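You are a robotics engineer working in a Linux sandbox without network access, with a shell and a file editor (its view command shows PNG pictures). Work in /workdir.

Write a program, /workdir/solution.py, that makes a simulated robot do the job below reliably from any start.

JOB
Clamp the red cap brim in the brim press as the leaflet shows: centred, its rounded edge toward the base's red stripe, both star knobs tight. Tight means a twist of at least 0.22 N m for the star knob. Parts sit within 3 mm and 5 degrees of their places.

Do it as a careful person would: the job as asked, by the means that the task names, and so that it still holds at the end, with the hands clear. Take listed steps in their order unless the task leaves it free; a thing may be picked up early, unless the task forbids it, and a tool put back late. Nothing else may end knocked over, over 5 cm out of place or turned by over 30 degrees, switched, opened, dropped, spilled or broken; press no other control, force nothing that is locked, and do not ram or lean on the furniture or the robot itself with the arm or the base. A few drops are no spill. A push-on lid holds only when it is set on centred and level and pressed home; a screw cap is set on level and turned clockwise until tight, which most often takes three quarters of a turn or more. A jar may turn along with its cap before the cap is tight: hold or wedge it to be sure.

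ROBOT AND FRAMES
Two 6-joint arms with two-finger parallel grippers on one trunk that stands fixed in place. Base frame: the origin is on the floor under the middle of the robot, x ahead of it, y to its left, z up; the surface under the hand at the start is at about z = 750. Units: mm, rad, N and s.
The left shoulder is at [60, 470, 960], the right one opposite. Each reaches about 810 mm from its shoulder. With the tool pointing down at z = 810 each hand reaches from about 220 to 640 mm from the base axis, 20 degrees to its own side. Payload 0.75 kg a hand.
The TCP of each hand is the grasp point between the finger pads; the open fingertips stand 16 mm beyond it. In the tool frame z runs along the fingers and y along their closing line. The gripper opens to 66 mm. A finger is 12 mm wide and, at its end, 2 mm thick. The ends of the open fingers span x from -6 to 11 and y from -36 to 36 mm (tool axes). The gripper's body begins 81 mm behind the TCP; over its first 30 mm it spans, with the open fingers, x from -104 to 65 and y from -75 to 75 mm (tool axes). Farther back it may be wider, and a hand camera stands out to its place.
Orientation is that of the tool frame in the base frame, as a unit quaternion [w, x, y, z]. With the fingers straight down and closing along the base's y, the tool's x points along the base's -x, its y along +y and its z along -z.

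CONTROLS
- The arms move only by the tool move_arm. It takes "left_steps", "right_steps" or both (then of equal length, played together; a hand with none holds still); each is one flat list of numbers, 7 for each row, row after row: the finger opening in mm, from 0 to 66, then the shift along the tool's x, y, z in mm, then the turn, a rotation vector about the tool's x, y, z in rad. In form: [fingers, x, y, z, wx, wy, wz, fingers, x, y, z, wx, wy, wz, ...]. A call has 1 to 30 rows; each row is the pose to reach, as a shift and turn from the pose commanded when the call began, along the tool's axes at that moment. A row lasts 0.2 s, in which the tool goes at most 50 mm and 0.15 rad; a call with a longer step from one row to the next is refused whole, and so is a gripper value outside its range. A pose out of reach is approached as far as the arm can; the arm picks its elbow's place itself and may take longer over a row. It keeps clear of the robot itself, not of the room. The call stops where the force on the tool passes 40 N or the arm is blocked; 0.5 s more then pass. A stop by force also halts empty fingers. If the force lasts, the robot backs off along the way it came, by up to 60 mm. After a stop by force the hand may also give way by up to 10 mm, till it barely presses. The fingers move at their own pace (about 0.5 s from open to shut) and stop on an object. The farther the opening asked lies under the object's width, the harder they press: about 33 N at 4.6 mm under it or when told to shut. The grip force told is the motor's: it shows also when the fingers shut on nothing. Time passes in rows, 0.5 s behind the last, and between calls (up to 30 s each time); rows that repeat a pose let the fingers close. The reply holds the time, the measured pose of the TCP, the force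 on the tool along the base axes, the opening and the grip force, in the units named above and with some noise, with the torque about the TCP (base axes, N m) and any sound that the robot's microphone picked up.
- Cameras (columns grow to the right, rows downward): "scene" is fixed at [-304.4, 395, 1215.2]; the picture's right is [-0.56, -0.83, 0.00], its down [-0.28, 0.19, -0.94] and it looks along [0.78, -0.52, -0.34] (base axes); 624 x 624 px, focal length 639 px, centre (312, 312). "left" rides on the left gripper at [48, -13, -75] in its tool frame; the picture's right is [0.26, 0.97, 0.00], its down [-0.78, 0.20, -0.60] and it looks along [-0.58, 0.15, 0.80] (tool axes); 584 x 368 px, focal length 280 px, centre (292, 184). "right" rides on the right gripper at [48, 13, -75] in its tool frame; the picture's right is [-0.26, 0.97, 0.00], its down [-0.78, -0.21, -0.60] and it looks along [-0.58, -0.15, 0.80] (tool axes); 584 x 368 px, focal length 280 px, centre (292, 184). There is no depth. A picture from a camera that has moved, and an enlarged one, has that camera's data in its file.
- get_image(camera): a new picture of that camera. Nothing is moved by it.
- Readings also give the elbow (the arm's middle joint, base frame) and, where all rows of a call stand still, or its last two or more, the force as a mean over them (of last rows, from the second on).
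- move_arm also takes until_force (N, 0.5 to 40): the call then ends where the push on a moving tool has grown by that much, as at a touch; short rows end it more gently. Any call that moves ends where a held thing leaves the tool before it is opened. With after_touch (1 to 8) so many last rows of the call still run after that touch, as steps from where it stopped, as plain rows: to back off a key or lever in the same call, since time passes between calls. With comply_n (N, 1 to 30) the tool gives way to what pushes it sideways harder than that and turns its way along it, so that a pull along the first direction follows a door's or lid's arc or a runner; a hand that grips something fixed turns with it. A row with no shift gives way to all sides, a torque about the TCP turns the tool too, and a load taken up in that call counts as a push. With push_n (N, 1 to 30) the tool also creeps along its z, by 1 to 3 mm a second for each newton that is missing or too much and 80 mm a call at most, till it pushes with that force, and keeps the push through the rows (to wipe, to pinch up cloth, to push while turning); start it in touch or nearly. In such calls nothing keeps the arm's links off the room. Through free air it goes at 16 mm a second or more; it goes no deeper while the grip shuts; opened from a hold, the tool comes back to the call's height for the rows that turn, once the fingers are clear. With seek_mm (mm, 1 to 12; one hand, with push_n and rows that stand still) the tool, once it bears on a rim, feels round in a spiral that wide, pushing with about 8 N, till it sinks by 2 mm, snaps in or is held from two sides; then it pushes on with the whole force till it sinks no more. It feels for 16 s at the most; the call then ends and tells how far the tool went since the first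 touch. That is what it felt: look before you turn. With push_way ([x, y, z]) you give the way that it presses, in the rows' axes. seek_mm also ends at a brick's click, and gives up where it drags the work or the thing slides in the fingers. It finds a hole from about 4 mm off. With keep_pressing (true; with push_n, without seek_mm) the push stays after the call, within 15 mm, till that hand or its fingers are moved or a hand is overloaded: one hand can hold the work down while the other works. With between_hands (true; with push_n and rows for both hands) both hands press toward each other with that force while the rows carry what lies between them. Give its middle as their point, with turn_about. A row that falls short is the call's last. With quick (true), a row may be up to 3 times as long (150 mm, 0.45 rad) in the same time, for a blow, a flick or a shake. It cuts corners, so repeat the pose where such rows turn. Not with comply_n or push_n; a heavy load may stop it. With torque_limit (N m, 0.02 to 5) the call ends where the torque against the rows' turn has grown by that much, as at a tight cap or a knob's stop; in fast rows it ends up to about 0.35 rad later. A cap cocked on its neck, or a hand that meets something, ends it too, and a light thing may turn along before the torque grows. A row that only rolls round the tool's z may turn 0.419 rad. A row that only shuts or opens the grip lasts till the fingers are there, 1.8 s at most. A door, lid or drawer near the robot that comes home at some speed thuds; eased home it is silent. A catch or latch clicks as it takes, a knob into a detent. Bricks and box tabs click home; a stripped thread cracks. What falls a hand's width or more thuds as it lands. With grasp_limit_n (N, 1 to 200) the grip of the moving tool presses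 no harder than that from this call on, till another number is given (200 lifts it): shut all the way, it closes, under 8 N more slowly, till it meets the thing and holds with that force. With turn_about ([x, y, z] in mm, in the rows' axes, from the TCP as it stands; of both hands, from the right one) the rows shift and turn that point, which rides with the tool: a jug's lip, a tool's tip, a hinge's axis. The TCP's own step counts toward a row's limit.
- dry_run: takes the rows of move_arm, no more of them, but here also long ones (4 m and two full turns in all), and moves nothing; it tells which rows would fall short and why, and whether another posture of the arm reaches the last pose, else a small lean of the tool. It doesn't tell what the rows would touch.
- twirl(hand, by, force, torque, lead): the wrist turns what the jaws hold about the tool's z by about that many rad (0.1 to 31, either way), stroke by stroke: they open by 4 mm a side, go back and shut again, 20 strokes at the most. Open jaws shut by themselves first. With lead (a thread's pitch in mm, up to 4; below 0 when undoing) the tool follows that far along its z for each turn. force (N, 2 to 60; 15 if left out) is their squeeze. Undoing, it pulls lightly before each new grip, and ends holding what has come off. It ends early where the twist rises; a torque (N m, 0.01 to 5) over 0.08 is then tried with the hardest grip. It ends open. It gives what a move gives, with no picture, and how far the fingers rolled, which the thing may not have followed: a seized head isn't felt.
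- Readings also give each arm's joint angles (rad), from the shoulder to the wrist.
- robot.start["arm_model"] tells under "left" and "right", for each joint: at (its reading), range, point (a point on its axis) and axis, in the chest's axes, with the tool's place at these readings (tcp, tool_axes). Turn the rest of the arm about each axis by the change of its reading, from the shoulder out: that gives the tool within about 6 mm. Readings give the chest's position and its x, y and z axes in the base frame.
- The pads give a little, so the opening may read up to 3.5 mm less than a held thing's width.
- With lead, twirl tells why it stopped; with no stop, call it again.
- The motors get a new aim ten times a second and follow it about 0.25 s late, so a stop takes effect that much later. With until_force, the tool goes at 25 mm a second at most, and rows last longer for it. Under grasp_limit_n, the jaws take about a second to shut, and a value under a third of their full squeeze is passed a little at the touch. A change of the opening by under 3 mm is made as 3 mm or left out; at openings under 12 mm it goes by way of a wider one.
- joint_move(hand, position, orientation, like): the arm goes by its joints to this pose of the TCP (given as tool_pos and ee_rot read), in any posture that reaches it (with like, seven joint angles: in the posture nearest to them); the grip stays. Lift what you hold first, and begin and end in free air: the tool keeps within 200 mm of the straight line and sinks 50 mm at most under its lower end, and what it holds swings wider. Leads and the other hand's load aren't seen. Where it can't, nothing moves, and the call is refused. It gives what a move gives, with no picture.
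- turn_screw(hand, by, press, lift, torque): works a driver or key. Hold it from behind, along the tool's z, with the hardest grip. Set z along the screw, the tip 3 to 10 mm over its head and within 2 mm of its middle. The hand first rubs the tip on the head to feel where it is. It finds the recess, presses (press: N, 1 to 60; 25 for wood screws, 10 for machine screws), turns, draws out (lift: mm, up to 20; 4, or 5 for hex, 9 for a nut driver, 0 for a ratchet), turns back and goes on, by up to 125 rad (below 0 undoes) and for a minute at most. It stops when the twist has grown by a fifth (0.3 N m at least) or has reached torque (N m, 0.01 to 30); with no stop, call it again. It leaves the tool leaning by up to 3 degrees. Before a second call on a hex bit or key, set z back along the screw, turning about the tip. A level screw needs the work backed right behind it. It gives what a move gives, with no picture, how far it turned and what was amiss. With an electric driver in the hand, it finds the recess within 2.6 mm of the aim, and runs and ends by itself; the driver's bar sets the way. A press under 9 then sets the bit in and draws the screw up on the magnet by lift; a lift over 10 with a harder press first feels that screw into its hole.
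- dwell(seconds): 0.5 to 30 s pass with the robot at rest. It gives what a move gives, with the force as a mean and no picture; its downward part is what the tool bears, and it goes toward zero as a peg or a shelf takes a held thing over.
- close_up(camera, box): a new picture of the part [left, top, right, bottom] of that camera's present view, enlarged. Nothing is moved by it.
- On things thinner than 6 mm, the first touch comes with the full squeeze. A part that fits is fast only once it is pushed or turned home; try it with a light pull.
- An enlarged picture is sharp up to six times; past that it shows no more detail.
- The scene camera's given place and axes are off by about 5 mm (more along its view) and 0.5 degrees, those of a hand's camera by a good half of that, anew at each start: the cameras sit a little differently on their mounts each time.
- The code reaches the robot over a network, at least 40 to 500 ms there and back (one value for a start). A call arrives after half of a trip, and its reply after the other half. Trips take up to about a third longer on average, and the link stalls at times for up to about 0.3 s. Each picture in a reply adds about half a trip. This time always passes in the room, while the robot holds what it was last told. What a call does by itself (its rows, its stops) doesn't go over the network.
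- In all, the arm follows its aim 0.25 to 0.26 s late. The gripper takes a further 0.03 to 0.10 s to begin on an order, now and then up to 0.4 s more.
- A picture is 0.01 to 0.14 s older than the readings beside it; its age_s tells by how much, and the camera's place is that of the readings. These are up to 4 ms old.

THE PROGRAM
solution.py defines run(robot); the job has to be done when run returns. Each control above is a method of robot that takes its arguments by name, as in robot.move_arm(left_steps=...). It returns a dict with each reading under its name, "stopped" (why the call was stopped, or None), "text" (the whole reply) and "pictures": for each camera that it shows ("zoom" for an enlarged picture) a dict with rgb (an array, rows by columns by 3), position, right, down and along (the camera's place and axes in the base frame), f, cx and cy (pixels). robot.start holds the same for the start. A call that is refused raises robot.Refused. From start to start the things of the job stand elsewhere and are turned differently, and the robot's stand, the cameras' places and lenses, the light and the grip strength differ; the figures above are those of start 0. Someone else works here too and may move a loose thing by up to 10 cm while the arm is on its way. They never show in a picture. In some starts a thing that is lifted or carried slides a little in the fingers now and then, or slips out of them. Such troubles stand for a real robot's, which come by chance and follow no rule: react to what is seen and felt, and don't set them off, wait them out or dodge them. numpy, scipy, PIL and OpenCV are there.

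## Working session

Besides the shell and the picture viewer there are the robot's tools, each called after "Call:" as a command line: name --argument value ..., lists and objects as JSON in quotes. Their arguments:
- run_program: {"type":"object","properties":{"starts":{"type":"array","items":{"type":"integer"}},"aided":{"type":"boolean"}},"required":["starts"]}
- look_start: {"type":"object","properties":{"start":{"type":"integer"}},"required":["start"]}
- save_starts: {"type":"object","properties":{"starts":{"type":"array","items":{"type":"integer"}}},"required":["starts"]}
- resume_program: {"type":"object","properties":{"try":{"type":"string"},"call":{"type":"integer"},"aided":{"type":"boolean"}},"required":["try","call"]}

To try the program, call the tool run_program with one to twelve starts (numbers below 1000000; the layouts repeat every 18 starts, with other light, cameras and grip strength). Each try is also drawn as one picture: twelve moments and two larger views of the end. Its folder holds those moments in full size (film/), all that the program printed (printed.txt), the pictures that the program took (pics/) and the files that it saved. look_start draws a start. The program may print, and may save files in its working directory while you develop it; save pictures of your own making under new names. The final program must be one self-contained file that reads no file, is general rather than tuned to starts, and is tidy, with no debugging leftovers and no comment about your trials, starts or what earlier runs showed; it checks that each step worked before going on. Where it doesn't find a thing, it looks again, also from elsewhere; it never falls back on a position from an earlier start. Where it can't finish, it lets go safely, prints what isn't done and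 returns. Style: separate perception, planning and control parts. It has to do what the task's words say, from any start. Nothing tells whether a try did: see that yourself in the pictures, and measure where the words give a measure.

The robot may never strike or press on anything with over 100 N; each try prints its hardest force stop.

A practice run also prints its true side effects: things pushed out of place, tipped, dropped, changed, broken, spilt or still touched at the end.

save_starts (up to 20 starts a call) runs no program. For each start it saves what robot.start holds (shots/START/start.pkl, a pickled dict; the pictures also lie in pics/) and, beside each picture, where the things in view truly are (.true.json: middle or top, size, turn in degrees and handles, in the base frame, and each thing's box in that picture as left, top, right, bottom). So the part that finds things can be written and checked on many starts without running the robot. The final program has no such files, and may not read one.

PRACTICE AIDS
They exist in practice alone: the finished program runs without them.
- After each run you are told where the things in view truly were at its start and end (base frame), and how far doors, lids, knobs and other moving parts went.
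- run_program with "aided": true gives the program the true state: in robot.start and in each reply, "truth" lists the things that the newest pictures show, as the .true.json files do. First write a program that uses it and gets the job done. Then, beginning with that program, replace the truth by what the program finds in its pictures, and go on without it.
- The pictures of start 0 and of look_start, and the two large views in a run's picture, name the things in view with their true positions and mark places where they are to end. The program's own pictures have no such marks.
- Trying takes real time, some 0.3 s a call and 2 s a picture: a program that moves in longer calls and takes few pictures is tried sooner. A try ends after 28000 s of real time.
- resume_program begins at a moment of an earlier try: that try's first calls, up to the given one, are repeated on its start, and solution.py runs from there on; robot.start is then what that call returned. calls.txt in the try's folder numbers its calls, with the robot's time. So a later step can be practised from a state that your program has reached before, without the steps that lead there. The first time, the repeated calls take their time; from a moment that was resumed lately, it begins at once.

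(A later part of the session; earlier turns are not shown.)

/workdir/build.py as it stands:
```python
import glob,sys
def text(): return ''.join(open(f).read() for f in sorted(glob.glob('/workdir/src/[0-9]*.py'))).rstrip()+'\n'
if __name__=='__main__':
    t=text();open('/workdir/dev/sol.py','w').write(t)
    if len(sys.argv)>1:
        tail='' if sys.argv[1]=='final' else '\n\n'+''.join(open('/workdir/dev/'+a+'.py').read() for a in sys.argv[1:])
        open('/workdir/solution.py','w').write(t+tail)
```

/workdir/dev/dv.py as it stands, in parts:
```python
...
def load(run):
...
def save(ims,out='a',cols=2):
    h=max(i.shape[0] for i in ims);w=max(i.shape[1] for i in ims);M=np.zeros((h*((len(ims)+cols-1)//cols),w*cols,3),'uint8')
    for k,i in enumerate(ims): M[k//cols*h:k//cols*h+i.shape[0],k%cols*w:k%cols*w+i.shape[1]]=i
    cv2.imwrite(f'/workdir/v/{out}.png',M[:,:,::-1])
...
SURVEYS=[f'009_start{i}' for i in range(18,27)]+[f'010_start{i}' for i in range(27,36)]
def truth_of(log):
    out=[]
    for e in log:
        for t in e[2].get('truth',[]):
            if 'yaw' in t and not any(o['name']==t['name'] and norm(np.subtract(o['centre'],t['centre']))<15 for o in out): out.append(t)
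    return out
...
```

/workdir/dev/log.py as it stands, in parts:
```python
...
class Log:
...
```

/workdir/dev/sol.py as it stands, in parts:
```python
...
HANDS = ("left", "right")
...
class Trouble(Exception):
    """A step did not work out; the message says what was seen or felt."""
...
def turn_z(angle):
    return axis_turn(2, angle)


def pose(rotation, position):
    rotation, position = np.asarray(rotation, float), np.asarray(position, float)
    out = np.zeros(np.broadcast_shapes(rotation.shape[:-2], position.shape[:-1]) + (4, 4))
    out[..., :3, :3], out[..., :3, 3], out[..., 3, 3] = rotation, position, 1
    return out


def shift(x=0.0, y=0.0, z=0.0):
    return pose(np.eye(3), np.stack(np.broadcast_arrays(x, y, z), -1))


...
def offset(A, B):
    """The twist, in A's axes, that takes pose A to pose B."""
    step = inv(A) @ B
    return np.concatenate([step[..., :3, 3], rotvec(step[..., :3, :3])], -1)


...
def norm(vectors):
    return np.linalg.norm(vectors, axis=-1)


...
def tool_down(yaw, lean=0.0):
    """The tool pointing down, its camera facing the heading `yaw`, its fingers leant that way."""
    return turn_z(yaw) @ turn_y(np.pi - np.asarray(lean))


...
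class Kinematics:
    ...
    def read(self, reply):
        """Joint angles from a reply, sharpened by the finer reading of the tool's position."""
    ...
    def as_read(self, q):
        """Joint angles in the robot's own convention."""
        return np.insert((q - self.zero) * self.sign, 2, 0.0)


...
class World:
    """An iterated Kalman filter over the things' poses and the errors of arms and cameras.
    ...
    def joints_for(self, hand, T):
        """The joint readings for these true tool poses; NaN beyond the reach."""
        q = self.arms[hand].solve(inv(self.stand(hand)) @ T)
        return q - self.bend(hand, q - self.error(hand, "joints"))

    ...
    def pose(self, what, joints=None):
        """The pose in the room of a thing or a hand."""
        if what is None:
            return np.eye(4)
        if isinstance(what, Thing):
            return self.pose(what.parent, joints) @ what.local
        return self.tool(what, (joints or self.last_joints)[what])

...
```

```bash
cd /workdir && cat dev/dv.py dev/log.py dev/x_survey.py dev/u5.py mont.py; ls runs
```

```text
"""dev helpers"""
from sol import *
import pickle,glob,json,os,sys,time
np.set_printoptions(precision=2,suppress=True,linewidth=220)
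def load(run):
    run=run if run[0]=='/' else '/workdir/runs/'+run
    log=pickle.load(open(run+'/log.pkl','rb'))
    fs=sorted([f for f in glob.glob(run+'/pics/*.png') if not f.split('/')[-1].startswith('000_')],key=lambda f:int(f.split('/')[-1].split('_')[0]))
    k=0
    for c,p in log[0][2]['pictures'].items(): p['file']=run+f'/pics/000_{c}.png'
    for e in log[1:]:
        for c,p in e[2]['pictures'].items(): p['file']=fs[k]; k+=1
    return log
def rgb(p): return cv2.imread(p['file'])[:,:,::-1].copy()
def save(ims,out='a',cols=2):
    h=max(i.shape[0] for i in ims);w=max(i.shape[1] for i in ims);M=np.zeros((h*((len(ims)+cols-1)//cols),w*cols,3),'uint8')
    for k,i in enumerate(ims): M[k//cols*h:k//cols*h+i.shape[0],k%cols*w:k%cols*w+i.shape[1]]=i
    cv2.imwrite(f'/workdir/v/{out}.png',M[:,:,::-1])
NAMES={'press base':BASE,'brim board':BRIM_BOARD,'clamp board':CLAMP_BOARD,'lower mould':LOWER,'upper mould':UPPER,'cap brim':BRIM,'stop sleeve':SLEEVE,'washer':WASHER,'star knob':KNOB}
SURVEYS=[f'009_start{i}' for i in range(18,27)]+[f'010_start{i}' for i in range(27,36)]
def truth_of(log):
    out=[]
    for e in log:
        for t in e[2].get('truth',[]):
            if 'yaw' in t and not any(o['name']==t['name'] and norm(np.subtract(o['centre'],t['centre']))<15 for o in out): out.append(t)
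    return out
def truth_pose(t):
    k=NAMES[t['name']];yaw=np.radians(t['yaw'])+{BRIM_BOARD:np.pi/2,CLAMP_BOARD:np.pi/2,KNOB:np.pi/6}.get(k,0)
    if t['tilt'] not in(0,180): return None
    return k.resting(np.radians(t['tilt']),yaw,*t['centre'][:2],t['foot_top_z'][0])
def views_of(log,eyes):
    last=log[0][2];out=[]
    for i,e in enumerate(log):
        r=e[2]
        if 'left_opening' in r: last=r
        if i and e[0] in('get_image','close_up'):
            p=list(r['pictures'].values())[0];v=eyes.view_of(e[1]['camera'],dict(p,rgb=rgb(p)),last);v.i=i;v.file=p['file'];out.append(v)
    return out
def overlay(eyes,v,scale=1,gain=1.5,things=None):
    im=cv2.resize(np.clip(v.rgb*gain,0,255).astype('uint8'),None,fx=scale,fy=scale,interpolation=cv2.INTER_CUBIC)
    for t in things or eyes.world.things:
        o=Outline(t.kind,eyes.world.pose(t,v.joints),eyes.sight(v,t),1500)
        ok=v.is_free(o.pixels)
        for (x,y),r in zip((o.pixels[ok]+.5)*scale,o.rim[ok]): im[int(y),int(x)]=(0,255,0) if r else (0,255,255)
    return im
import pickle as _pickle, time as _time
class Log:
    def __init__(s,robot):
        s.r=robot;s.start=robot.start;s.Refused=robot.Refused;s.log=[('start',{},s.strip(robot.start),None)];s.tag=None
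    def strip(s,r):
        r=dict(r);r['pictures']={k:{a:b for a,b in p.items() if a!='rgb'} for k,p in r['pictures'].items()};return r
    def __getattr__(s,n):
        def f(**k):
            try: r=getattr(s.r,n)(**k)
            except s.Refused as e:
                s.log.append((n,k,{'refused':str(e),'pictures':{}},s.tag)); raise
            s.log.append((n,k,s.strip(r),s.tag)); return r
        return f
    def save(s): _pickle.dump(s.log,open('log.pkl','wb'))
def survey_views(start,count=6):
    gx,gy=np.meshgrid(np.arange(170,700,25.),np.arange(-440,480,25.));P=np.c_[gx.ravel(),gy.ravel(),np.full(gx.size,760.)]
    Q={};V={}
    for h,s in zip(HANDS,(1,-1)):
        K=Kinematics(start,h);p=start['pictures'][h];M=inv(K.start_tool)@pose(square_up(np.transpose([p['right'],p['down'],p['along']])),p['position'])
        m=np.ones((368,584),'uint8')
        for sd in(1,-1):
            me=finger_mesh(sd,FINGER_TIP+FINGER_ROOT,2);W=carry(inv(M)@shift(y=sd*33),me.vertices);uv=W[:,:2]/np.maximum(W[:,2:],1)*279.6+(291.5,183.5)
            for f in me.faces: cv2.fillConvexPoly(m,uv[f].round().astype(np.int32),0)
        m[:8]=m[-8:]=0;m[:,:8]=m[:,-8:]=0
        x,y,yaw,lean=[a.ravel() for a in np.meshgrid([240,310,380,450,520],s*np.arange(-40,340,60.),np.arange(12)*np.pi/6,[-.5,-.25,0])]
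        T=shift(x,y,1010.)@tool_down(yaw,lean);q=K.solve(T);ok=((q>K.low+.15)&(q<K.high-.15)).all(1)&(q[:,2]>.6)&(q[:,4]>.5)
        q,T=q[ok],T[ok];C=carry(inv(T@M),P);uv=C[...,:2]/np.maximum(C[...,2:],1)*279.6+(291.5,183.5)
        u,v=np.clip(uv[...,0],0,583).astype(int),np.clip(uv[...,1],0,367).astype(int)
        V[h]=m[v,u]*np.minimum(1,(400/norm(C))**3);Q[h]=q
    out={h:[] for h in HANDS}
    for h,s in zip(HANDS,(1,-1)):
        need=np.exp(-((P[:,0]-420)/230)**2-((P[:,1]-s*150)/260)**2)
        for i in range(count):
            k=np.argmax(V[h]@need);need*=1-.5*V[h][k];out[h].append(Q[h][k])
    return out,need.reshape(gx.shape)
def run(robot):
    robot=Log(robot)
    try:
        views,_=survey_views(robot.start);K={h:Kinematics(robot.start,h) for h in HANDS};aim={}
        park={h:K[h].solve(shift(300,s*440,1110)@tool_down(0)) for h,s in zip(HANDS,(1,-1))}
        for h in HANDS:
            T=K[h].tool(park[h]);x,y,z,w=Rotation.from_matrix(T[:3,:3]).as_quat()
            robot.joint_move(hand=h,position=T[:3,3].tolist(),orientation=[w,x,y,z],like=K[h].as_read(park[h]).tolist());aim[h]=park[h]
        robot.get_image(camera='scene')
        def go(h,q):
            f=np.linspace(0,1,200)[:,None];qs=aim[h]+f*(q-aim[h]);T=K[h].tool(qs);d=offset(T[:-1],T[1:]);c=np.r_[0,np.cumsum(np.maximum(norm(d[:,:3])/44,norm(d[:,3:])/.135))]
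            n=int(np.ceil(c[-1]));qs=aim[h]+np.interp(np.arange(1,n+1)/n*c[-1],c,f[:,0])[:,None]*(q-aim[h])
            for part in np.array_split(qs,int(np.ceil(n/20))):
                rows=offset(K[h].tool(aim[h]),K[h].tool(part));r=robot.move_arm(**{h+'_steps':np.c_[np.full(len(rows),66),rows].ravel().tolist()});aim[h]=part[-1]
                if r['stopped']: print(r['stopped'])
            lag=aim[h]-K[h].read(r)
            if np.abs(lag).max()>.05: print('lag',lag)
        for h in HANDS:
            todo=list(views[h])
            while todo:
                k=np.argmin([np.abs(q-aim[h]).max() for q in todo]);go(h,todo.pop(k));robot.get_image(camera=h)
            go(h,park[h])
    finally: robot.save()
from dv import *
def err(W,t,tr):
    T=W.pose(t);c=t.kind.middle_at(T);best=min([x for x in tr if NAMES.get(x['name']) is t.kind],key=lambda x:norm(x['centre'][:2]-c[:2]))
    return c[:2]-best['centre'][:2],best
def survey(run,verbose=False):
    log=load(run);W=World(log[0][2]);E=Eyes(None,W);V=views_of(log,E);tr=truth_of(log);t0=time.time()
    H=[v for v in V if v.camera!='scene']
    fing=[]
    for h in HANDS:
        fing+=max((E.finger_sightings(v) for v in [v for v in V if v.camera==h][:3]),key=lambda s:sum(f.match for _,_,f in s))
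    W.adjust(fing,[1,1])
    for v in V: E.prepare(v)
    E.balance(V)
    for v in V: E.prepare(v)
    E.find_boards(V);msg=[run[-2:],str([np.round(err(W,t,tr)[0]).tolist() for t in W.things])]
    for d in(8,5):
        S=E.calibrate(V,fing,d)
    def show(S):
        for v in V: print(v.camera,' '.join('%s:%d/%.2f'%(t.kind.name[:3],f.points,f.match) for w,t,f in S if w is v and f.points))
    if verbose: show(S)
    t1=time.time()
    for group in([(BASE,1),(BRIM,1),(LOWER,1),(UPPER,1)],[(KNOB,2),(SLEEVE,2),(WASHER,2)]):
        for k,n in group:
            C=E.candidates(k,V,WORK_AREA,n);msg.append(k.name[:3]+' '+'/'.join('%d'%(100*c[0]) for c in C[:n+1]))
            for sc,T in C[:n]:
                if k is BASE: T=k.resting(0,heading(T[:3,0]),*T[:2,3],TABLE);W.add(k,T,spread_of(k,T,4,.2,.001,.03))
                else: W.add(k,T,spread_of(k,T,3,3,.08 if k.leans else .03,.05+1/k.mesh.radius))
        S=E.calibrate(V,fing,3)
    if verbose: show(S)
    bad=[]
    for t in W.things:
        e,b=err(W,t,tr);T=W.pose(t);tilt=np.degrees(np.arccos(T[2,2]));z=carry(T,t.kind.mesh.vertices)[:,2].max()
        dyaw=abs(wrap(heading(T[:3,0])-np.radians(b['yaw']))) if t.kind in(BASE,BRIM) else 0
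        if norm(e)>8 or abs(tilt-b['tilt'])>6 or dyaw>.1 or (abs(z-b['foot_top_z'][1])>4 and 'board' not in t.kind.name): bad.append((t.kind.name,e.round().tolist(),round(tilt),b['tilt'],round(z),b['foot_top_z']))
    print(*msg,'%.0f+%.0fs'%(t1-t0,time.time()-t1),'m%.2f'%(sum(f.match*f.points for _,_,f in S)/sum(f.points for _,_,f in S)),bad,flush=True)
    return W,E,V,S
if __name__=='__main__':
    for a in sys.argv[1:]:
        W,E,V,S=survey(SURVEYS[int(a)],len(sys.argv)==2)
        pickle.dump((W.errors,[(t.kind.name,t.local) for t in W.things],E.tables),open('cal_%s.pkl'%a,'wb'))
    if len(sys.argv)==2: save([overlay(E,v) for v in V[1:5]+V[7:11]])
import sys
from PIL import Image
def mont(files,out,cols=2,scale=1.0):
    ims=[Image.open(f).convert('RGB') for f in files]
    ims=[i.resize((int(i.width*scale),int(i.height*scale)),Image.LANCZOS) for i in ims]
    w=max(i.width for i in ims);h=max(i.height for i in ims)
    rows=(len(ims)+cols-1)//cols
    M=Image.new('RGB',(w*cols,h*rows))
    for k,i in enumerate(ims): M.paste(i,((k%cols)*w,(k//cols)*h))
    M.save(out)
if __name__=='__main__':
    mont(sys.argv[4:],sys.argv[1],int(sys.argv[2]),float(sys.argv[3]))
002_start0
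003_start7
004_start0
005_start12
005_start16
005_start2
006_start10
006_start17
006_start3
006_start7
007_start14
007_start5
008_start1
008_start2
009_start18
009_start19
009_start20
009_start21
009_start22
009_start23
009_start24
009_start25
009_start26
010_start27
010_start28
010_start29
010_start30
010_start31
010_start32
010_start33
010_start34
010_start35
```

View /workdir/start0/pics/000_scene.png

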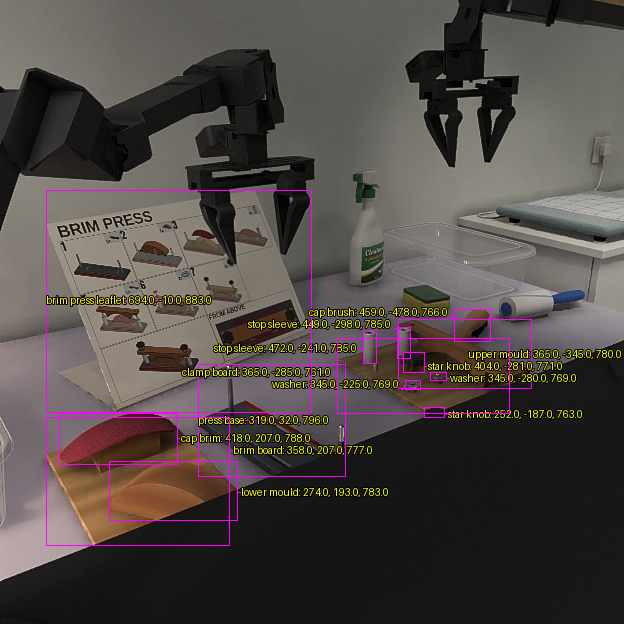

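```bash
cd /workdir/dev && export OMP_NUM_THREADS=1 OPENBLAS_NUM_THREADS=1 && (python u5.py 0 2 4 6 8 10 12 14 16 > o1.txt 2>&1 &  python u5.py 1 3 5 7 9 11 13 15 17 > o2.txt 2>&1; wait); cat o1.txt o2.txt | sort
```

```text
18 [[4.0, 9.0], [45.0, -11.0]] pre 48/37 bri 95 low 75/35 upp 66/30 sta 86/80/28 sle 93/92/43 was 89/36/29 7+14s m0.89 [('washer', [135.0, -20.0], 0, 0, 774, [768.0, 771.0])]
19 [[-19.0, -12.0], [-7.0, -3.0]] pre 39/16 bri 90 low 83/38 upp 69/26 sta 85/67/24 sle 89/84/46 was 86/81/41 7+13s m0.87 []
20 [[-8.0, -6.0], [1.0, 2.0]] pre 78/37 bri 85 low 81/49 upp 87/33 sta 84/80/28 sle 94/90/68 was 94/93/42 9+17s m0.91 []
21 [[-20.0, -8.0], [12.0, -12.0]] pre 44/18 bri 55/21 low 36/30 upp 71/26 sta 84/64/34 sle 87/82/44 was 92/87/49 7+16s m0.86 [('lower mould', [112.0, -519.0], 86, 0, 800, [758.0, 808.0]), ('star knob', [-1.0, 1.0], 56, 56, 786, [739.0, 791.0])]
22 [[-8.0, 3.0], [13.0, 7.0]] pre 42/22 bri 62 low 42/41 upp 74/31 sta 82/28/24 sle 88/86/52 was 97/97/52 8+17s m0.83 [('lower mould', [157.0, -585.0], 97, 0, 802, [758.0, 808.0]), ('star knob', [5.0, -5.0], 54, 0, 781, [750.0, 776.0])]
23 [[-3.0, -17.0], [35.0, -12.0]] pre 66/15 bri 84 low 87/44 upp 74/20 sta 88/83/29 sle 95/87/41 was 94/92/50 8+15s m0.88 []
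24 [[-9.0, -12.0], [3.0, -15.0]] pre 56/26 bri 95 low 79/41 upp 69/16 sta 79/65/13 sle 79/67/39 was 86/81/41 8+16s m0.87 [('lower mould', [2.0, 1.0], 4, 4, 805, [750.0, 812.0]), ('star knob', [0.0, -4.0], 58, 58, 785, [739.0, 791.0])]
25 [[8.0, -5.0], [-13.0, 20.0]] pre 60/30 bri 88/12 low 86/35 upp 78/28 sta 75/69/19 sle 92/90/64 was 92/90/34 8+18s m0.90 []
26 [[-18.0, 3.0], [15.0, -14.0]] pre 71/22 bri 96/22 low 96/39 upp 76/35 sta 86/77/22 sle 82/68/50 was 98/95/28 9+15s m0.90 []
27 [[6.0, -9.0], [-4.0, -10.0]] pre 49/11 bri 92/47 low 89/27 upp 48/26 sta 73/44/24 sle 63/43/36 was 96/94/28 9+13s m0.84 [('sleeve', [73.0, 109.0], 90, 0, 771, [750.0, 804.0])]
28 [[-4.0, 1.0], [23.0, -5.0]] pre 66/27 bri 94 low 80/44 upp 82/37 sta 88/80/21 sle 92/78/55 was 96/91/47 7+13s m0.89 []
29 [[-20.0, -5.0], [-15.0, 7.0]] pre 40/14 bri 91/33 low 46/32 upp 59/28 sta 76/74/31 sle 62/41/37 was 80/70/33 8+13s m0.85 [('brim board', [2.0, 12.0], 0, 0, 758, [750.0, 804.0]), ('press base', [2.0, 9.0], 0, 0, 843, [750.0, 843.0]), ('brim', [2.0, 10.0], 1, 0, 809, [769.0, 807.0]), ('lower mould', [1.0, 2.0], 93, 13, 810, [750.0, 809.0]), ('sleeve', [3.0, 9.0], 0, 0, 803, [750.0, 804.0]), ('sleeve', [56.0, -70.0], 90, 0, 768, [750.0, 804.0]), ('washer', [3.0, 8.0], 2, 0, 772, [768.0, 771.0])]
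30 [[8.0, -12.0], [-13.0, 9.0]] pre 77/22 bri 91 low 93/45 upp 85/30 sta 78/35/8 sle 92/85/40 was 94/93/47 7+12s m0.89 [('clamp board', [-8.0, -3.0], 0, 0, 758, [750.0, 773.0]), ('lower mould', [-8.0, 0.0], 8, 8, 810, [750.0, 816.0]), ('upper mould', [-8.0, -3.0], 0, 0, 802, [758.0, 801.0]), ('star knob', [-7.0, -3.0], 1, 0, 784, [758.0, 784.0]), ('star knob', [-9.0, -3.0], 176, 0, 786, [750.0, 776.0]), ('sleeve', [-8.0, -3.0], 0, 0, 812, [758.0, 812.0]), ('sleeve', [-8.0, -4.0], 0, 0, 805, [750.0, 804.0]), ('washer', [-8.0, -3.0], 1, 0, 772, [768.0, 771.0]), ('washer', [-8.0, -3.0], 1, 0, 772, [768.0, 771.0])]
31 [[9.0, -3.0], [-6.0, -12.0]] pre 70/29 bri 95 low 92/34 upp 79/23 sta 88/83/18 sle 94/82/48 was 91/89/51 7+13s m0.91 []
32 [[2.0, -11.0], [-23.0, 11.0]] pre 41/20 bri 94 low 91/38 upp 77/35 sta 83/74/23 sle 91/79/44 was 94/89/43 7+13s m0.89 [('star knob', [-7.0, -1.0], 59, 58, 786, [739.0, 791.0])]
33 [[-39.0, -32.0], [-3.0, -15.0]] pre 12/9 bri 41 low 28/19 upp 32/13 sta 90/83/20 sle 89/47/45 was 87/34/30 7+14s m0.67 [('brim board', [-39.0, -32.0], 0, 0, 758, [750.0, 804.0]), ('clamp board', [-3.0, -15.0], 0, 0, 758, [750.0, 773.0]), ('press base', [-8.0, -16.0], 0, 0, 843, [750.0, 843.0]), ('brim', [-11.0, -14.0], 1, 0, 803, [769.0, 807.0]), ('lower mould', [-11.0, -17.0], 1, 0, 806, [758.0, 808.0]), ('upper mould', [-7.0, -18.0], 4, 3, 807, [747.0, 805.0]), ('star knob', [-5.0, -16.0], 1, 0, 787, [758.0, 784.0]), ('star knob', [-7.0, -17.0], 1, 0, 786, [758.0, 784.0]), ('sleeve', [-6.0, -16.0], 1, 0, 813, [758.0, 812.0]), ('sleeve', [-7.0, -14.0], 91, 90, 770, [747.0, 772.0]), ('washer', [-6.0, -16.0], 2, 0, 773, [768.0, 771.0]), ('washer', [157.0, 38.0], 1, 0, 761, [768.0, 771.0])]
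34 [[-7.0, 16.0], [-31.0, 16.0]] pre 49/20 bri 92 low 81/35 upp 64/31 sta 77/76/15 sle 90/89/48 was 87/86/49 7+13s m0.87 []
35 [[-4.0, -1.0], [14.0, 2.0]] pre 68/21 bri 92 low 90/44 upp 88/33 sta 81/78/16 sle 96/43/43 was 93/92/41 7+13s m0.89 [('sleeve', [-306.0, -145.0], 90, 0, 764, [758.0, 812.0])]
```

```bash
cd /workdir/dev && export OMP_NUM_THREADS=1 OPENBLAS_NUM_THREADS=1 && python u5.py 15
```

```text
scene bri:352/0.29 cla:274/0.19
left fin:151/1.00 fin:176/0.99 bri:207/0.17
left bri:293/0.08
left bri:176/0.20 cla:79/0.11
left bri:314/0.18 cla:98/0.16
left bri:76/0.21 cla:110/0.19
left bri:318/0.14 cla:86/0.20
right bri:129/0.23 cla:299/0.07
right cla:211/0.08
right fin:177/1.00 fin:147/1.00 cla:265/0.12
right bri:116/0.19 cla:256/0.11
right bri:132/0.06 cla:279/0.12
right cla:304/0.09
scene bri:219/0.11 cla:198/0.14 pre:501/0.69 bri:178/0.98 low:117/0.99 upp:221/0.79 sta:52/0.98 sta:62/0.90 sle:55/0.95 sle:50/0.86 was:28/0.79 was:6/0.83
left fin:151/1.00 fin:176/0.99 bri:164/0.14 pre:150/0.89 bri:136/1.00 low:75/0.93
left bri:180/0.11 pre:305/0.92 bri:164/1.00 low:24/0.58 upp:23/1.00
left bri:160/0.13 cla:29/0.03 pre:375/0.87 bri:168/1.00 low:33/0.97
left bri:162/0.18 pre:230/0.89 bri:156/1.00 low:104/1.00 upp:23/0.22
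left bri:59/0.27 cla:92/0.08 pre:496/0.59 low:55/1.00 upp:47/0.89 sle:50/0.88 was:8/0.50
left bri:111/0.18 cla:132/0.12 pre:255/0.78 bri:105/1.00 low:82/0.87 sta:12/0.50 sle:33/1.00 sle:48/0.94 was:9/0.56 was:7/0.71
right bri:27/0.48 cla:296/0.07 pre:445/0.75 low:14/1.00 upp:78/0.96 sta:43/1.00 sle:55/0.95 sle:45/0.78 was:35/0.97 was:8/0.50
right cla:229/0.10 pre:296/0.70 upp:151/0.85 sta:46/1.00 sle:70/0.97 sle:30/0.67 was:35/0.94 was:8/0.25
right fin:177/1.00 fin:147/1.00 cla:256/0.10 pre:129/0.84 upp:139/0.82 sta:46/0.96 sta:43/0.91 sle:22/1.00 sle:46/0.96 was:33/0.88 was:8/0.75
right bri:42/0.31 cla:272/0.09 pre:282/0.77 bri:25/0.96 low:1/1.00 upp:210/0.89 sta:51/1.00 sta:46/1.00 sle:69/1.00 sle:55/0.91 was:35/0.94 was:10/0.60
right bri:18/0.17 cla:218/0.10 pre:527/0.80 bri:10/1.00 low:5/0.60 upp:269/1.00 sta:48/0.92 sta:47/1.00 sle:39/0.77 was:23/0.91 was:4/1.00
right cla:291/0.04 pre:265/0.78 upp:135/0.98 sta:49/1.00 sta:14/0.43 sle:69/0.94 sle:55/0.91 was:38/0.95 was:8/0.38
33 [[-39.0, -32.0], [-3.0, -15.0]] pre 12/9 bri 41 low 28/19 upp 32/13 sta 90/83/20 sle 89/47/45 was 87/34/30 10+16s m0.67 [('brim board', [-39.0, -32.0], 0, 0, 758, [750.0, 804.0]), ('clamp board', [-3.0, -15.0], 0, 0, 758, [750.0, 773.0]), ('press base', [-8.0, -16.0], 0, 0, 843, [750.0, 843.0]), ('brim', [-11.0, -14.0], 1, 0, 803, [769.0, 807.0]), ('lower mould', [-11.0, -17.0], 1, 0, 806, [758.0, 808.0]), ('upper mould', [-7.0, -18.0], 4, 3, 807, [747.0, 805.0]), ('star knob', [-5.0, -16.0], 1, 0, 787, [758.0, 784.0]), ('star knob', [-7.0, -17.0], 1, 0, 786, [758.0, 784.0]), ('sleeve', [-6.0, -16.0], 1, 0, 813, [758.0, 812.0]), ('sleeve', [-7.0, -14.0], 91, 90, 770, [747.0, 772.0]), ('washer', [-6.0, -16.0], 2, 0, 773, [768.0, 771.0]), ('washer', [157.0, 38.0], 1, 0, 761, [768.0, 771.0])]
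```

View /workdir/v/a.png

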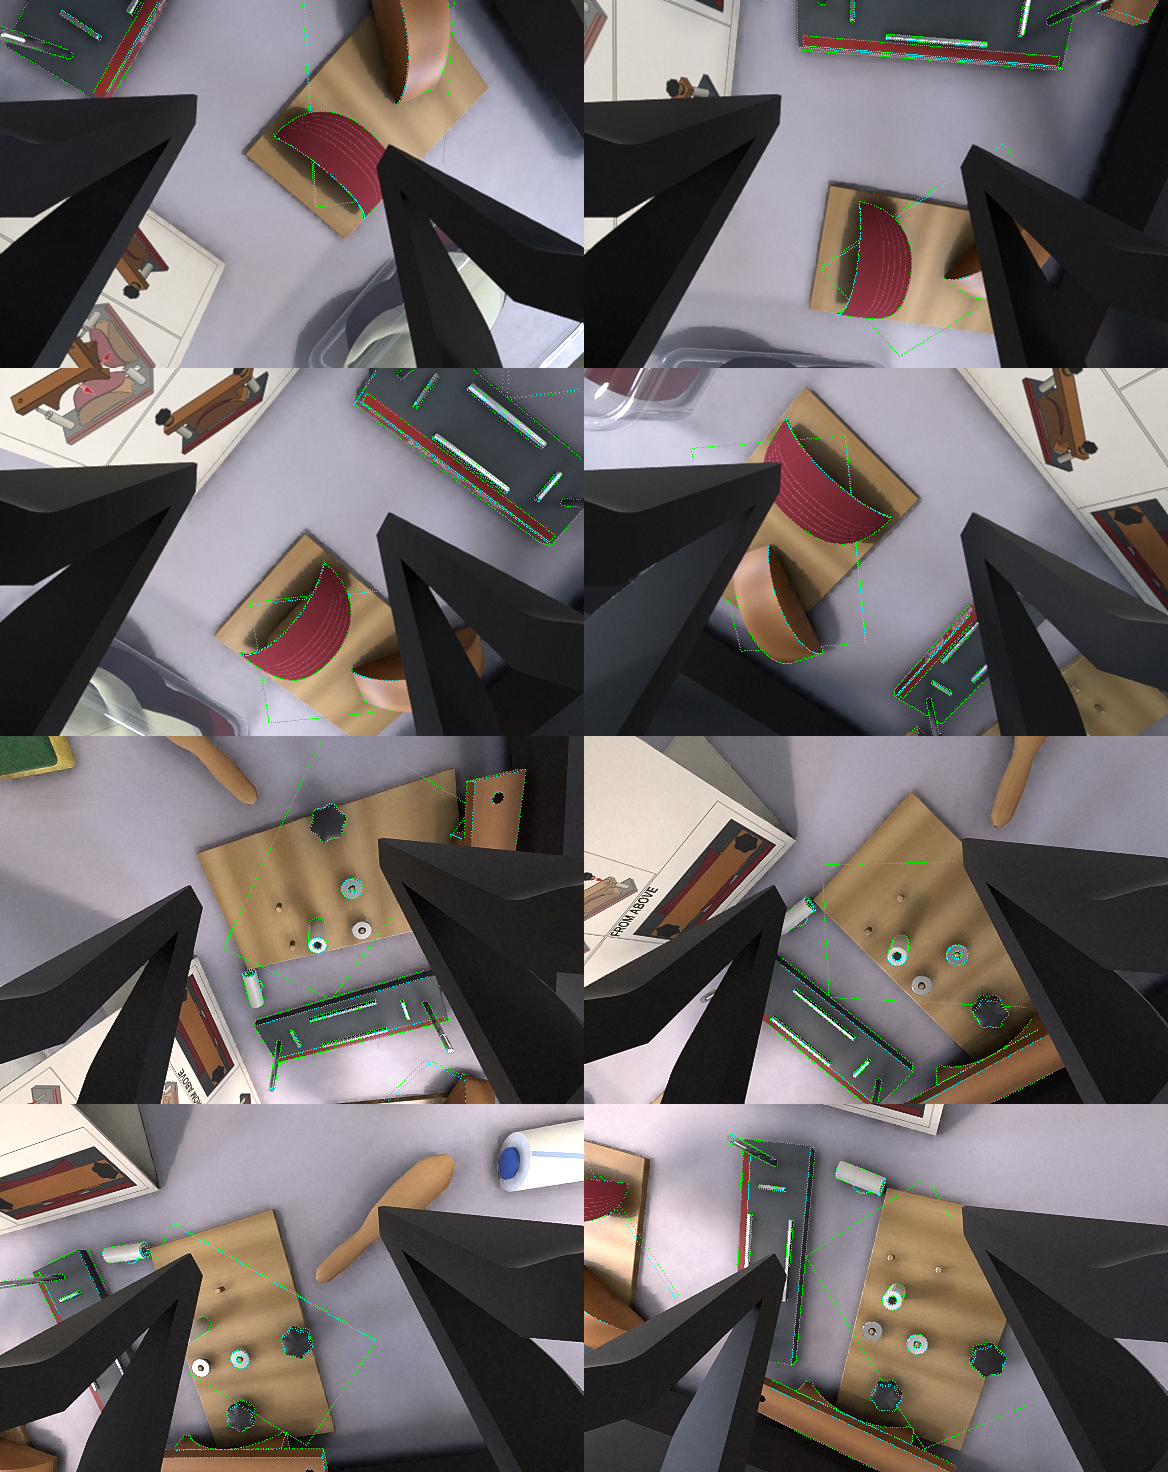

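```bash
cd /workdir/dev && cat > u6.py <<'EOF'
from dv import *
ims=[]
for n,run in enumerate(SURVEYS):
    tr=truth_of(load(run));im=np.full((330,430,3),255,'uint8');S=.36
    P=lambda p:(int(215-p[1]*S),int(330-(p[0]-20)*S))
    for s in(1,-1): cv2.circle(im,P((60,470*s)),int(575*S),(200,200,255),1)
    for t in tr:
        c=np.array(t['centre'][:2]);sz=t.get('size');y=np.radians(t['yaw'])
        if n==0: print(t['name'],t['centre'],sz,t['yaw'],t['foot_top_z'])
        R=turn_z(y)[:2,:2];a,b=sz[0]/2,sz[1]/2
        col={'press base':(0,0,0),'cap brim':(255,0,0),'stop sleeve':(0,150,0),'star knob':(0,0,255),'washer':(0,200,200),'lower mould':(200,100,0),'upper mould':(200,100,0)}.get(t['name'],(150,150,150))
        cv2.polylines(im,[np.array([P(c+R@v) for v in[(a,b),(-a,b),(-a,-b),(a,-b)]])],True,col,1)
        if t['tilt']>2: cv2.putText(im,str(t['tilt']),P(c+(12,0)),0,.35,col)
        if t['name']=='press base':
            for s in(1,-1): cv2.circle(im,P(c+R@(112*s,0)),3,(0,0,0),-1)
            cv2.line(im,P(c+R@(130,-36)),P(c+R@(-130,-36)),(255,0,0),2)
    cv2.putText(im,str(n),(5,20),0,.7,(0,0,0));cv2.rectangle(im,(0,0),(429,329),(0,0,0));ims.append(im)
save(ims,cols=4)
EOF
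python u6.py
```

```text
press base [319.0, 32.0, 796.0] [270.0, 85.0, 93.0] 8.0 [750.0, 843.0]
lower mould [274.0, 193.0, 783.0] [159.0, 46.0, 50.0] -143.0 [758.0, 808.0]
cap brim [418.0, 207.0, 788.0] [152.0, 68.0, 38.0] -90.0 [769.0, 807.0]
upper mould [365.0, -345.0, 780.0] [260.0, 40.0, 43.0] 0.0 [758.0, 801.0]
stop sleeve [449.0, -298.0, 785.0] [20.0, 19.0, 54.0] -87.0 [758.0, 812.0]
washer [345.0, -225.0, 769.0] [24.0, 23.0, 3.0] -90.0 [768.0, 771.0]
stop sleeve [472.0, -241.0, 785.0] [20.0, 19.0, 54.0] 0.0 [758.0, 812.0]
washer [345.0, -280.0, 769.0] [24.0, 23.0, 3.0] -90.0 [768.0, 771.0]
star knob [404.0, -281.0, 771.0] [37.0, 37.0, 26.0] -76.0 [758.0, 784.0]
star knob [252.0, -187.0, 763.0] [37.0, 37.0, 26.0] 0.0 [750.0, 776.0]
clamp board [365.0, -285.0, 761.0] [170.0, 290.0, 23.0] -90.0 [750.0, 773.0]
brim board [358.0, 207.0, 777.0] [170.0, 260.0, 54.0] -90.0 [750.0, 804.0]
cap brush [459.0, -478.0, 766.0] [175.0, 38.0, 32.0] -62.0 [750.0, 782.0]
brim press leaflet [694.0, -10.0, 883.0] [420.0, 193.0, 265.0] -78.0 [750.0, 1015.0]
box lid [513.0, 458.0, 850.0] [233.0, 367.0, 15.0] -88.0 [842.0, 858.0]
storage box [513.0, 458.0, 800.0] [224.0, 358.0, 100.0] -88.0 [750.0, 850.0]
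```

View /workdir/v/a.png

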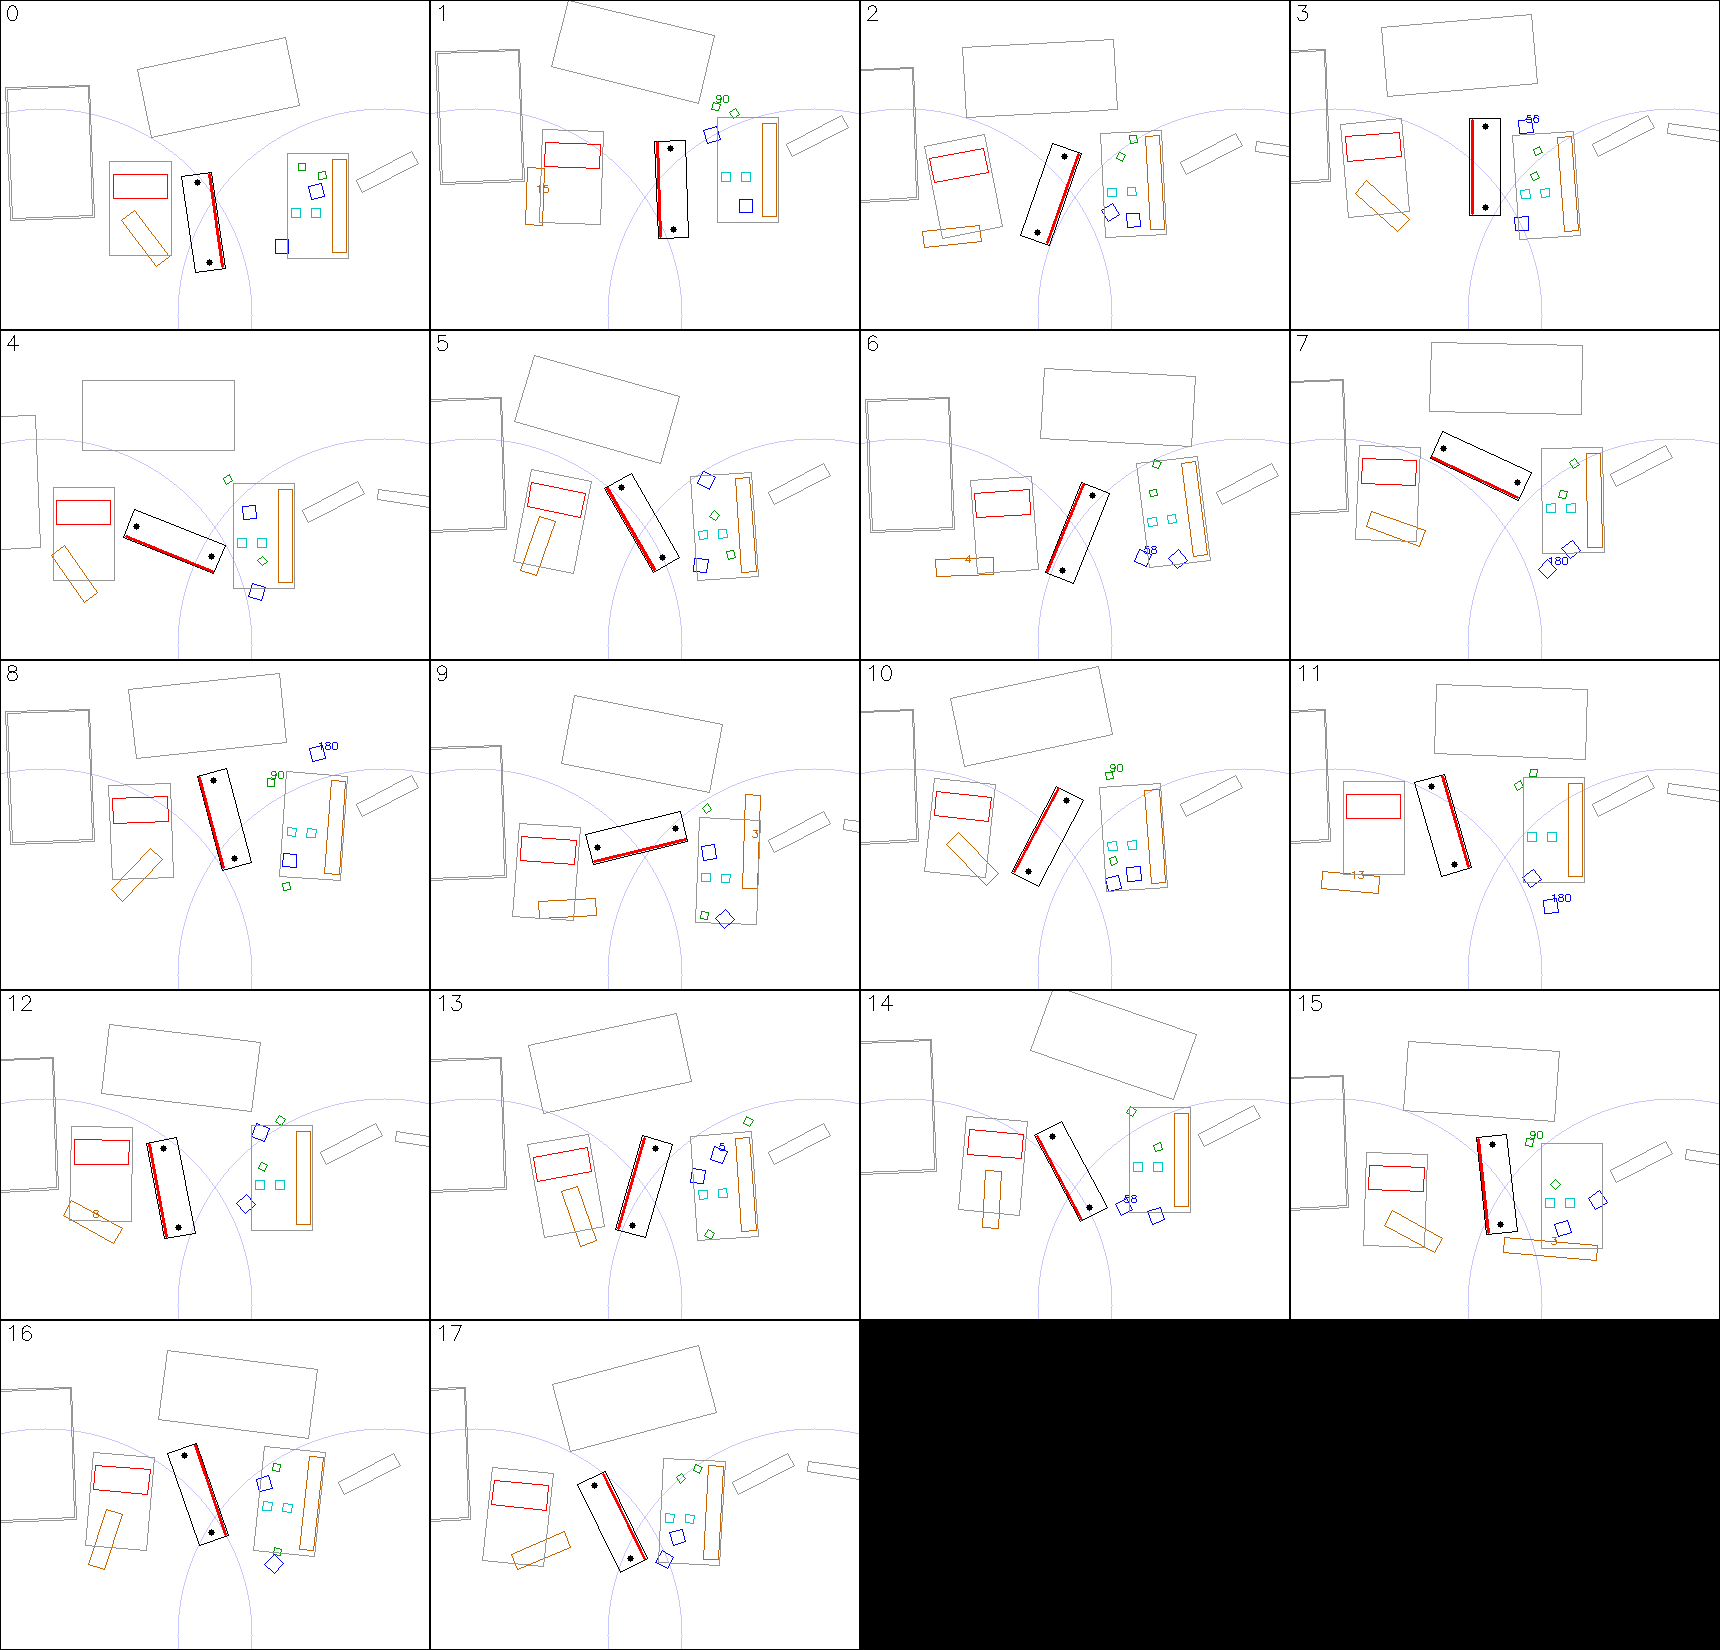

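```bash
cd /workdir && cat > src/60_control.py <<'EOF'


# ======================================================================================
# Control
# ======================================================================================

class Link:
    """The robot; passes each new reading on to the world's estimate."""

    def __init__(self, robot, world):
        self.robot, self.world, self.reply = robot, world, robot.start

    def call(self, name, **arguments):
        try:
            reply = getattr(self.robot, name)(**arguments)
        except self.robot.Refused as refusal:
            raise Trouble(f"{name} was refused: {refusal}") from refusal
        if "left_opening" in reply:
            self.reply = reply
            self.world.follow({hand: arm.read(reply) for hand, arm in self.world.arms.items()})
        return reply


class Arm:
    """One arm. Its soft joints trail their commands, so each command leads by the expected lag.

    The lag has a part from weight, a part from friction whose sign is that of the motion,
    and a rest that is learnt from the readings for each direction.
    """

    SAG = np.array([0, 0.019, 0.010, 0.003, 0.003, 0])
    FRICTION = np.array([0.006, 0.002, 0.002, 0.006, 0.006, 0.006])
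    FRICTION_BY_LOAD = np.array([0, 0.012, 0.003, 0, 0, 0])
    SMALLEST_STEP = np.array([0.0005, 0.002, 0.004, 0.001, 0.001, 0.001])

    def __init__(self, link, hand):
        self.link, self.world, self.hand = link, link.world, hand
        self.model = self.world.arms[hand]
        self.aim, self.opening = None, WIDE_OPEN
        self.learnt = {1: np.zeros(6), -1: np.zeros(6)}

    @property
    def q(self):
        return self.world.last_joints[self.hand]

    @property
    def tool(self):
        return self.world.pose(self.hand)

    def reading(self, name):
        return self.link.reply[f"{self.hand}_{name}"]

    def lag(self, q, way):
        loads = self.model.loads(q)
        return (way * (self.FRICTION + self.FRICTION_BY_LOAD * np.abs(loads)) - self.SAG * loads
                + np.where(way > 0, self.learnt[1], self.learnt[-1]))

    def learn(self, way):
        miss = self.aim - self.q - self.lag(self.q, way)
        for sign, rest in self.learnt.items():
            rest[way == sign] = np.clip(rest + miss, -0.02, 0.02)[way == sign]

    def jump(self, q):
        """Go by the robot's own joint move, after which the commanded pose is known exactly."""
        T = self.model.tool(q)
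        self.link.call("joint_move", hand=self.hand, position=T[:3, 3].tolist(),
                       orientation=np.roll(Rotation.from_matrix(T[:3, :3]).as_quat(), 1).tolist(),
                       like=self.model.as_read(q).tolist())
        self.aim = q

    def send(self, commands, **options):
        """Play commanded joint angles, one set a row."""
        for part in np.array_split(commands, -(-len(commands) // 30)):
            rows = offset(self.model.tool(self.aim), self.model.tool(part))
            steps = np.c_[np.full(len(rows), self.opening), rows].ravel().tolist()
            reply = self.link.call("move_arm", **{self.hand + "_steps": steps}, **options)
            self.aim = self.q if reply["stopped"] else part[-1]
            if reply["stopped"]:
                raise Trouble(f"the {self.hand} arm was stopped: {reply['stopped']}")

    def paced(self, commands, speed):
        """Rows along a dense path of commands, easing in and out, at up to `speed` mm a row."""
        tools = self.model.tool(commands)
        steps = offset(tools[:-1], tools[1:])
        rows = np.maximum(norm(steps[:, :3]) / speed, norm(steps[:, 3:]) / min(0.006 * speed, 0.14))
        rows = np.r_[0, np.cumsum(rows + 1e-9)]
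        count = int(rows[-1]) + 3
        ramp = np.cumsum(np.minimum(np.minimum(np.arange(count), np.arange(count)[::-1]) + 0.5, 1.5))
        count = max(count, int(np.ceil(rows[-1] + 2)))
        return np.transpose([np.interp(ramp / ramp[-1] * rows[-1], rows, joint) for joint in commands.T])

    def follow(self, path, speed=40.0, learn=True):
        """Move through these joint readings, straight in the joints between them."""
        corners = np.vstack([self.q, path])
        commands, way, lag = [self.aim[None]], np.zeros(6), self.aim - self.q
        for start, end in zip(corners, corners[1:]):
            moving = np.abs(end - start) > self.SMALLEST_STEP / (1 if len(path) == 1 else 10)
            way = np.where(moving, np.sign(end - start), way)
            dense = np.linspace(start, end, 2 + int(np.abs(end - start).max() / 0.02))
            commands.append(np.where(way != 0, dense + self.lag(dense, way), dense + lag))
        self.send(self.paced(np.vstack(commands), speed))
        if learn:
            self.learn(way)
EOF
cat >> src/25_kinds.py <<'EOF'
WIDE_OPEN = 66.0
EOF
cat > dev/x_fine.py <<'EOF'
def run(robot):
    robot=Log(robot);D=[]
    try:
        W=World(robot.start);L=Link(robot,W);A={h:Arm(L,h) for h in HANDS}
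        for h,s in zip(HANDS,(1,-1)): A[h].jump(W.joints_for(h,shift(300,s*440,1110)@tool_down(0)))
        rng=np.random.default_rng(int(abs(robot.start['left_tool_pos'][0])*10))
        h='right';a=A[h]
        def rec(tag,T):
            D.append((tag,T,a.aim.copy(),a.q.copy(),a.tool,L.reply['clock']))
        for k in range(8):
            while True:
                T=shift(rng.uniform(250,520),rng.uniform(-250,150),900)@tool_down(rng.uniform(-3,3),rng.choice([0,0,.5,-.5]))
                q=W.joints_for(h,shift(z=np.array([0,90.]))@T)
                if ((q>a.model.low+.1)&(q<a.model.high-.1)).all() and q[:,2].min()>.35 and q[:,4].min()>.5 and norm(T[:2,3]-(60,-470))>470: break
            a.follow(q[1:]);rec('go',shift(z=90)@T)
            for z0,z1 in((90,50),(50,30),(30,22),(22,18)):
                a.follow(W.joints_for(h,shift(z=np.linspace(z0,z1,4)[1:])@T),10);rec('down%d'%z1,shift(z=z1)@T)
            for i in range(4):
                G=shift(*rng.normal(0,1.5,2),18)@T
                for j in range(2): a.follow(W.joints_for(h,G)[None],10);rec('side%d'%j,G)
            a.follow(W.joints_for(h,shift(z=-6)@G)[None],10);rec('in',shift(z=-6)@G)
            a.follow(q[1:],20);rec('up',shift(z=90)@T)
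    finally:
        robot.save();_pickle.dump(D,open('D.pkl','wb'))
EOF
python build.py log x_fine
```

```text
(no output)
```

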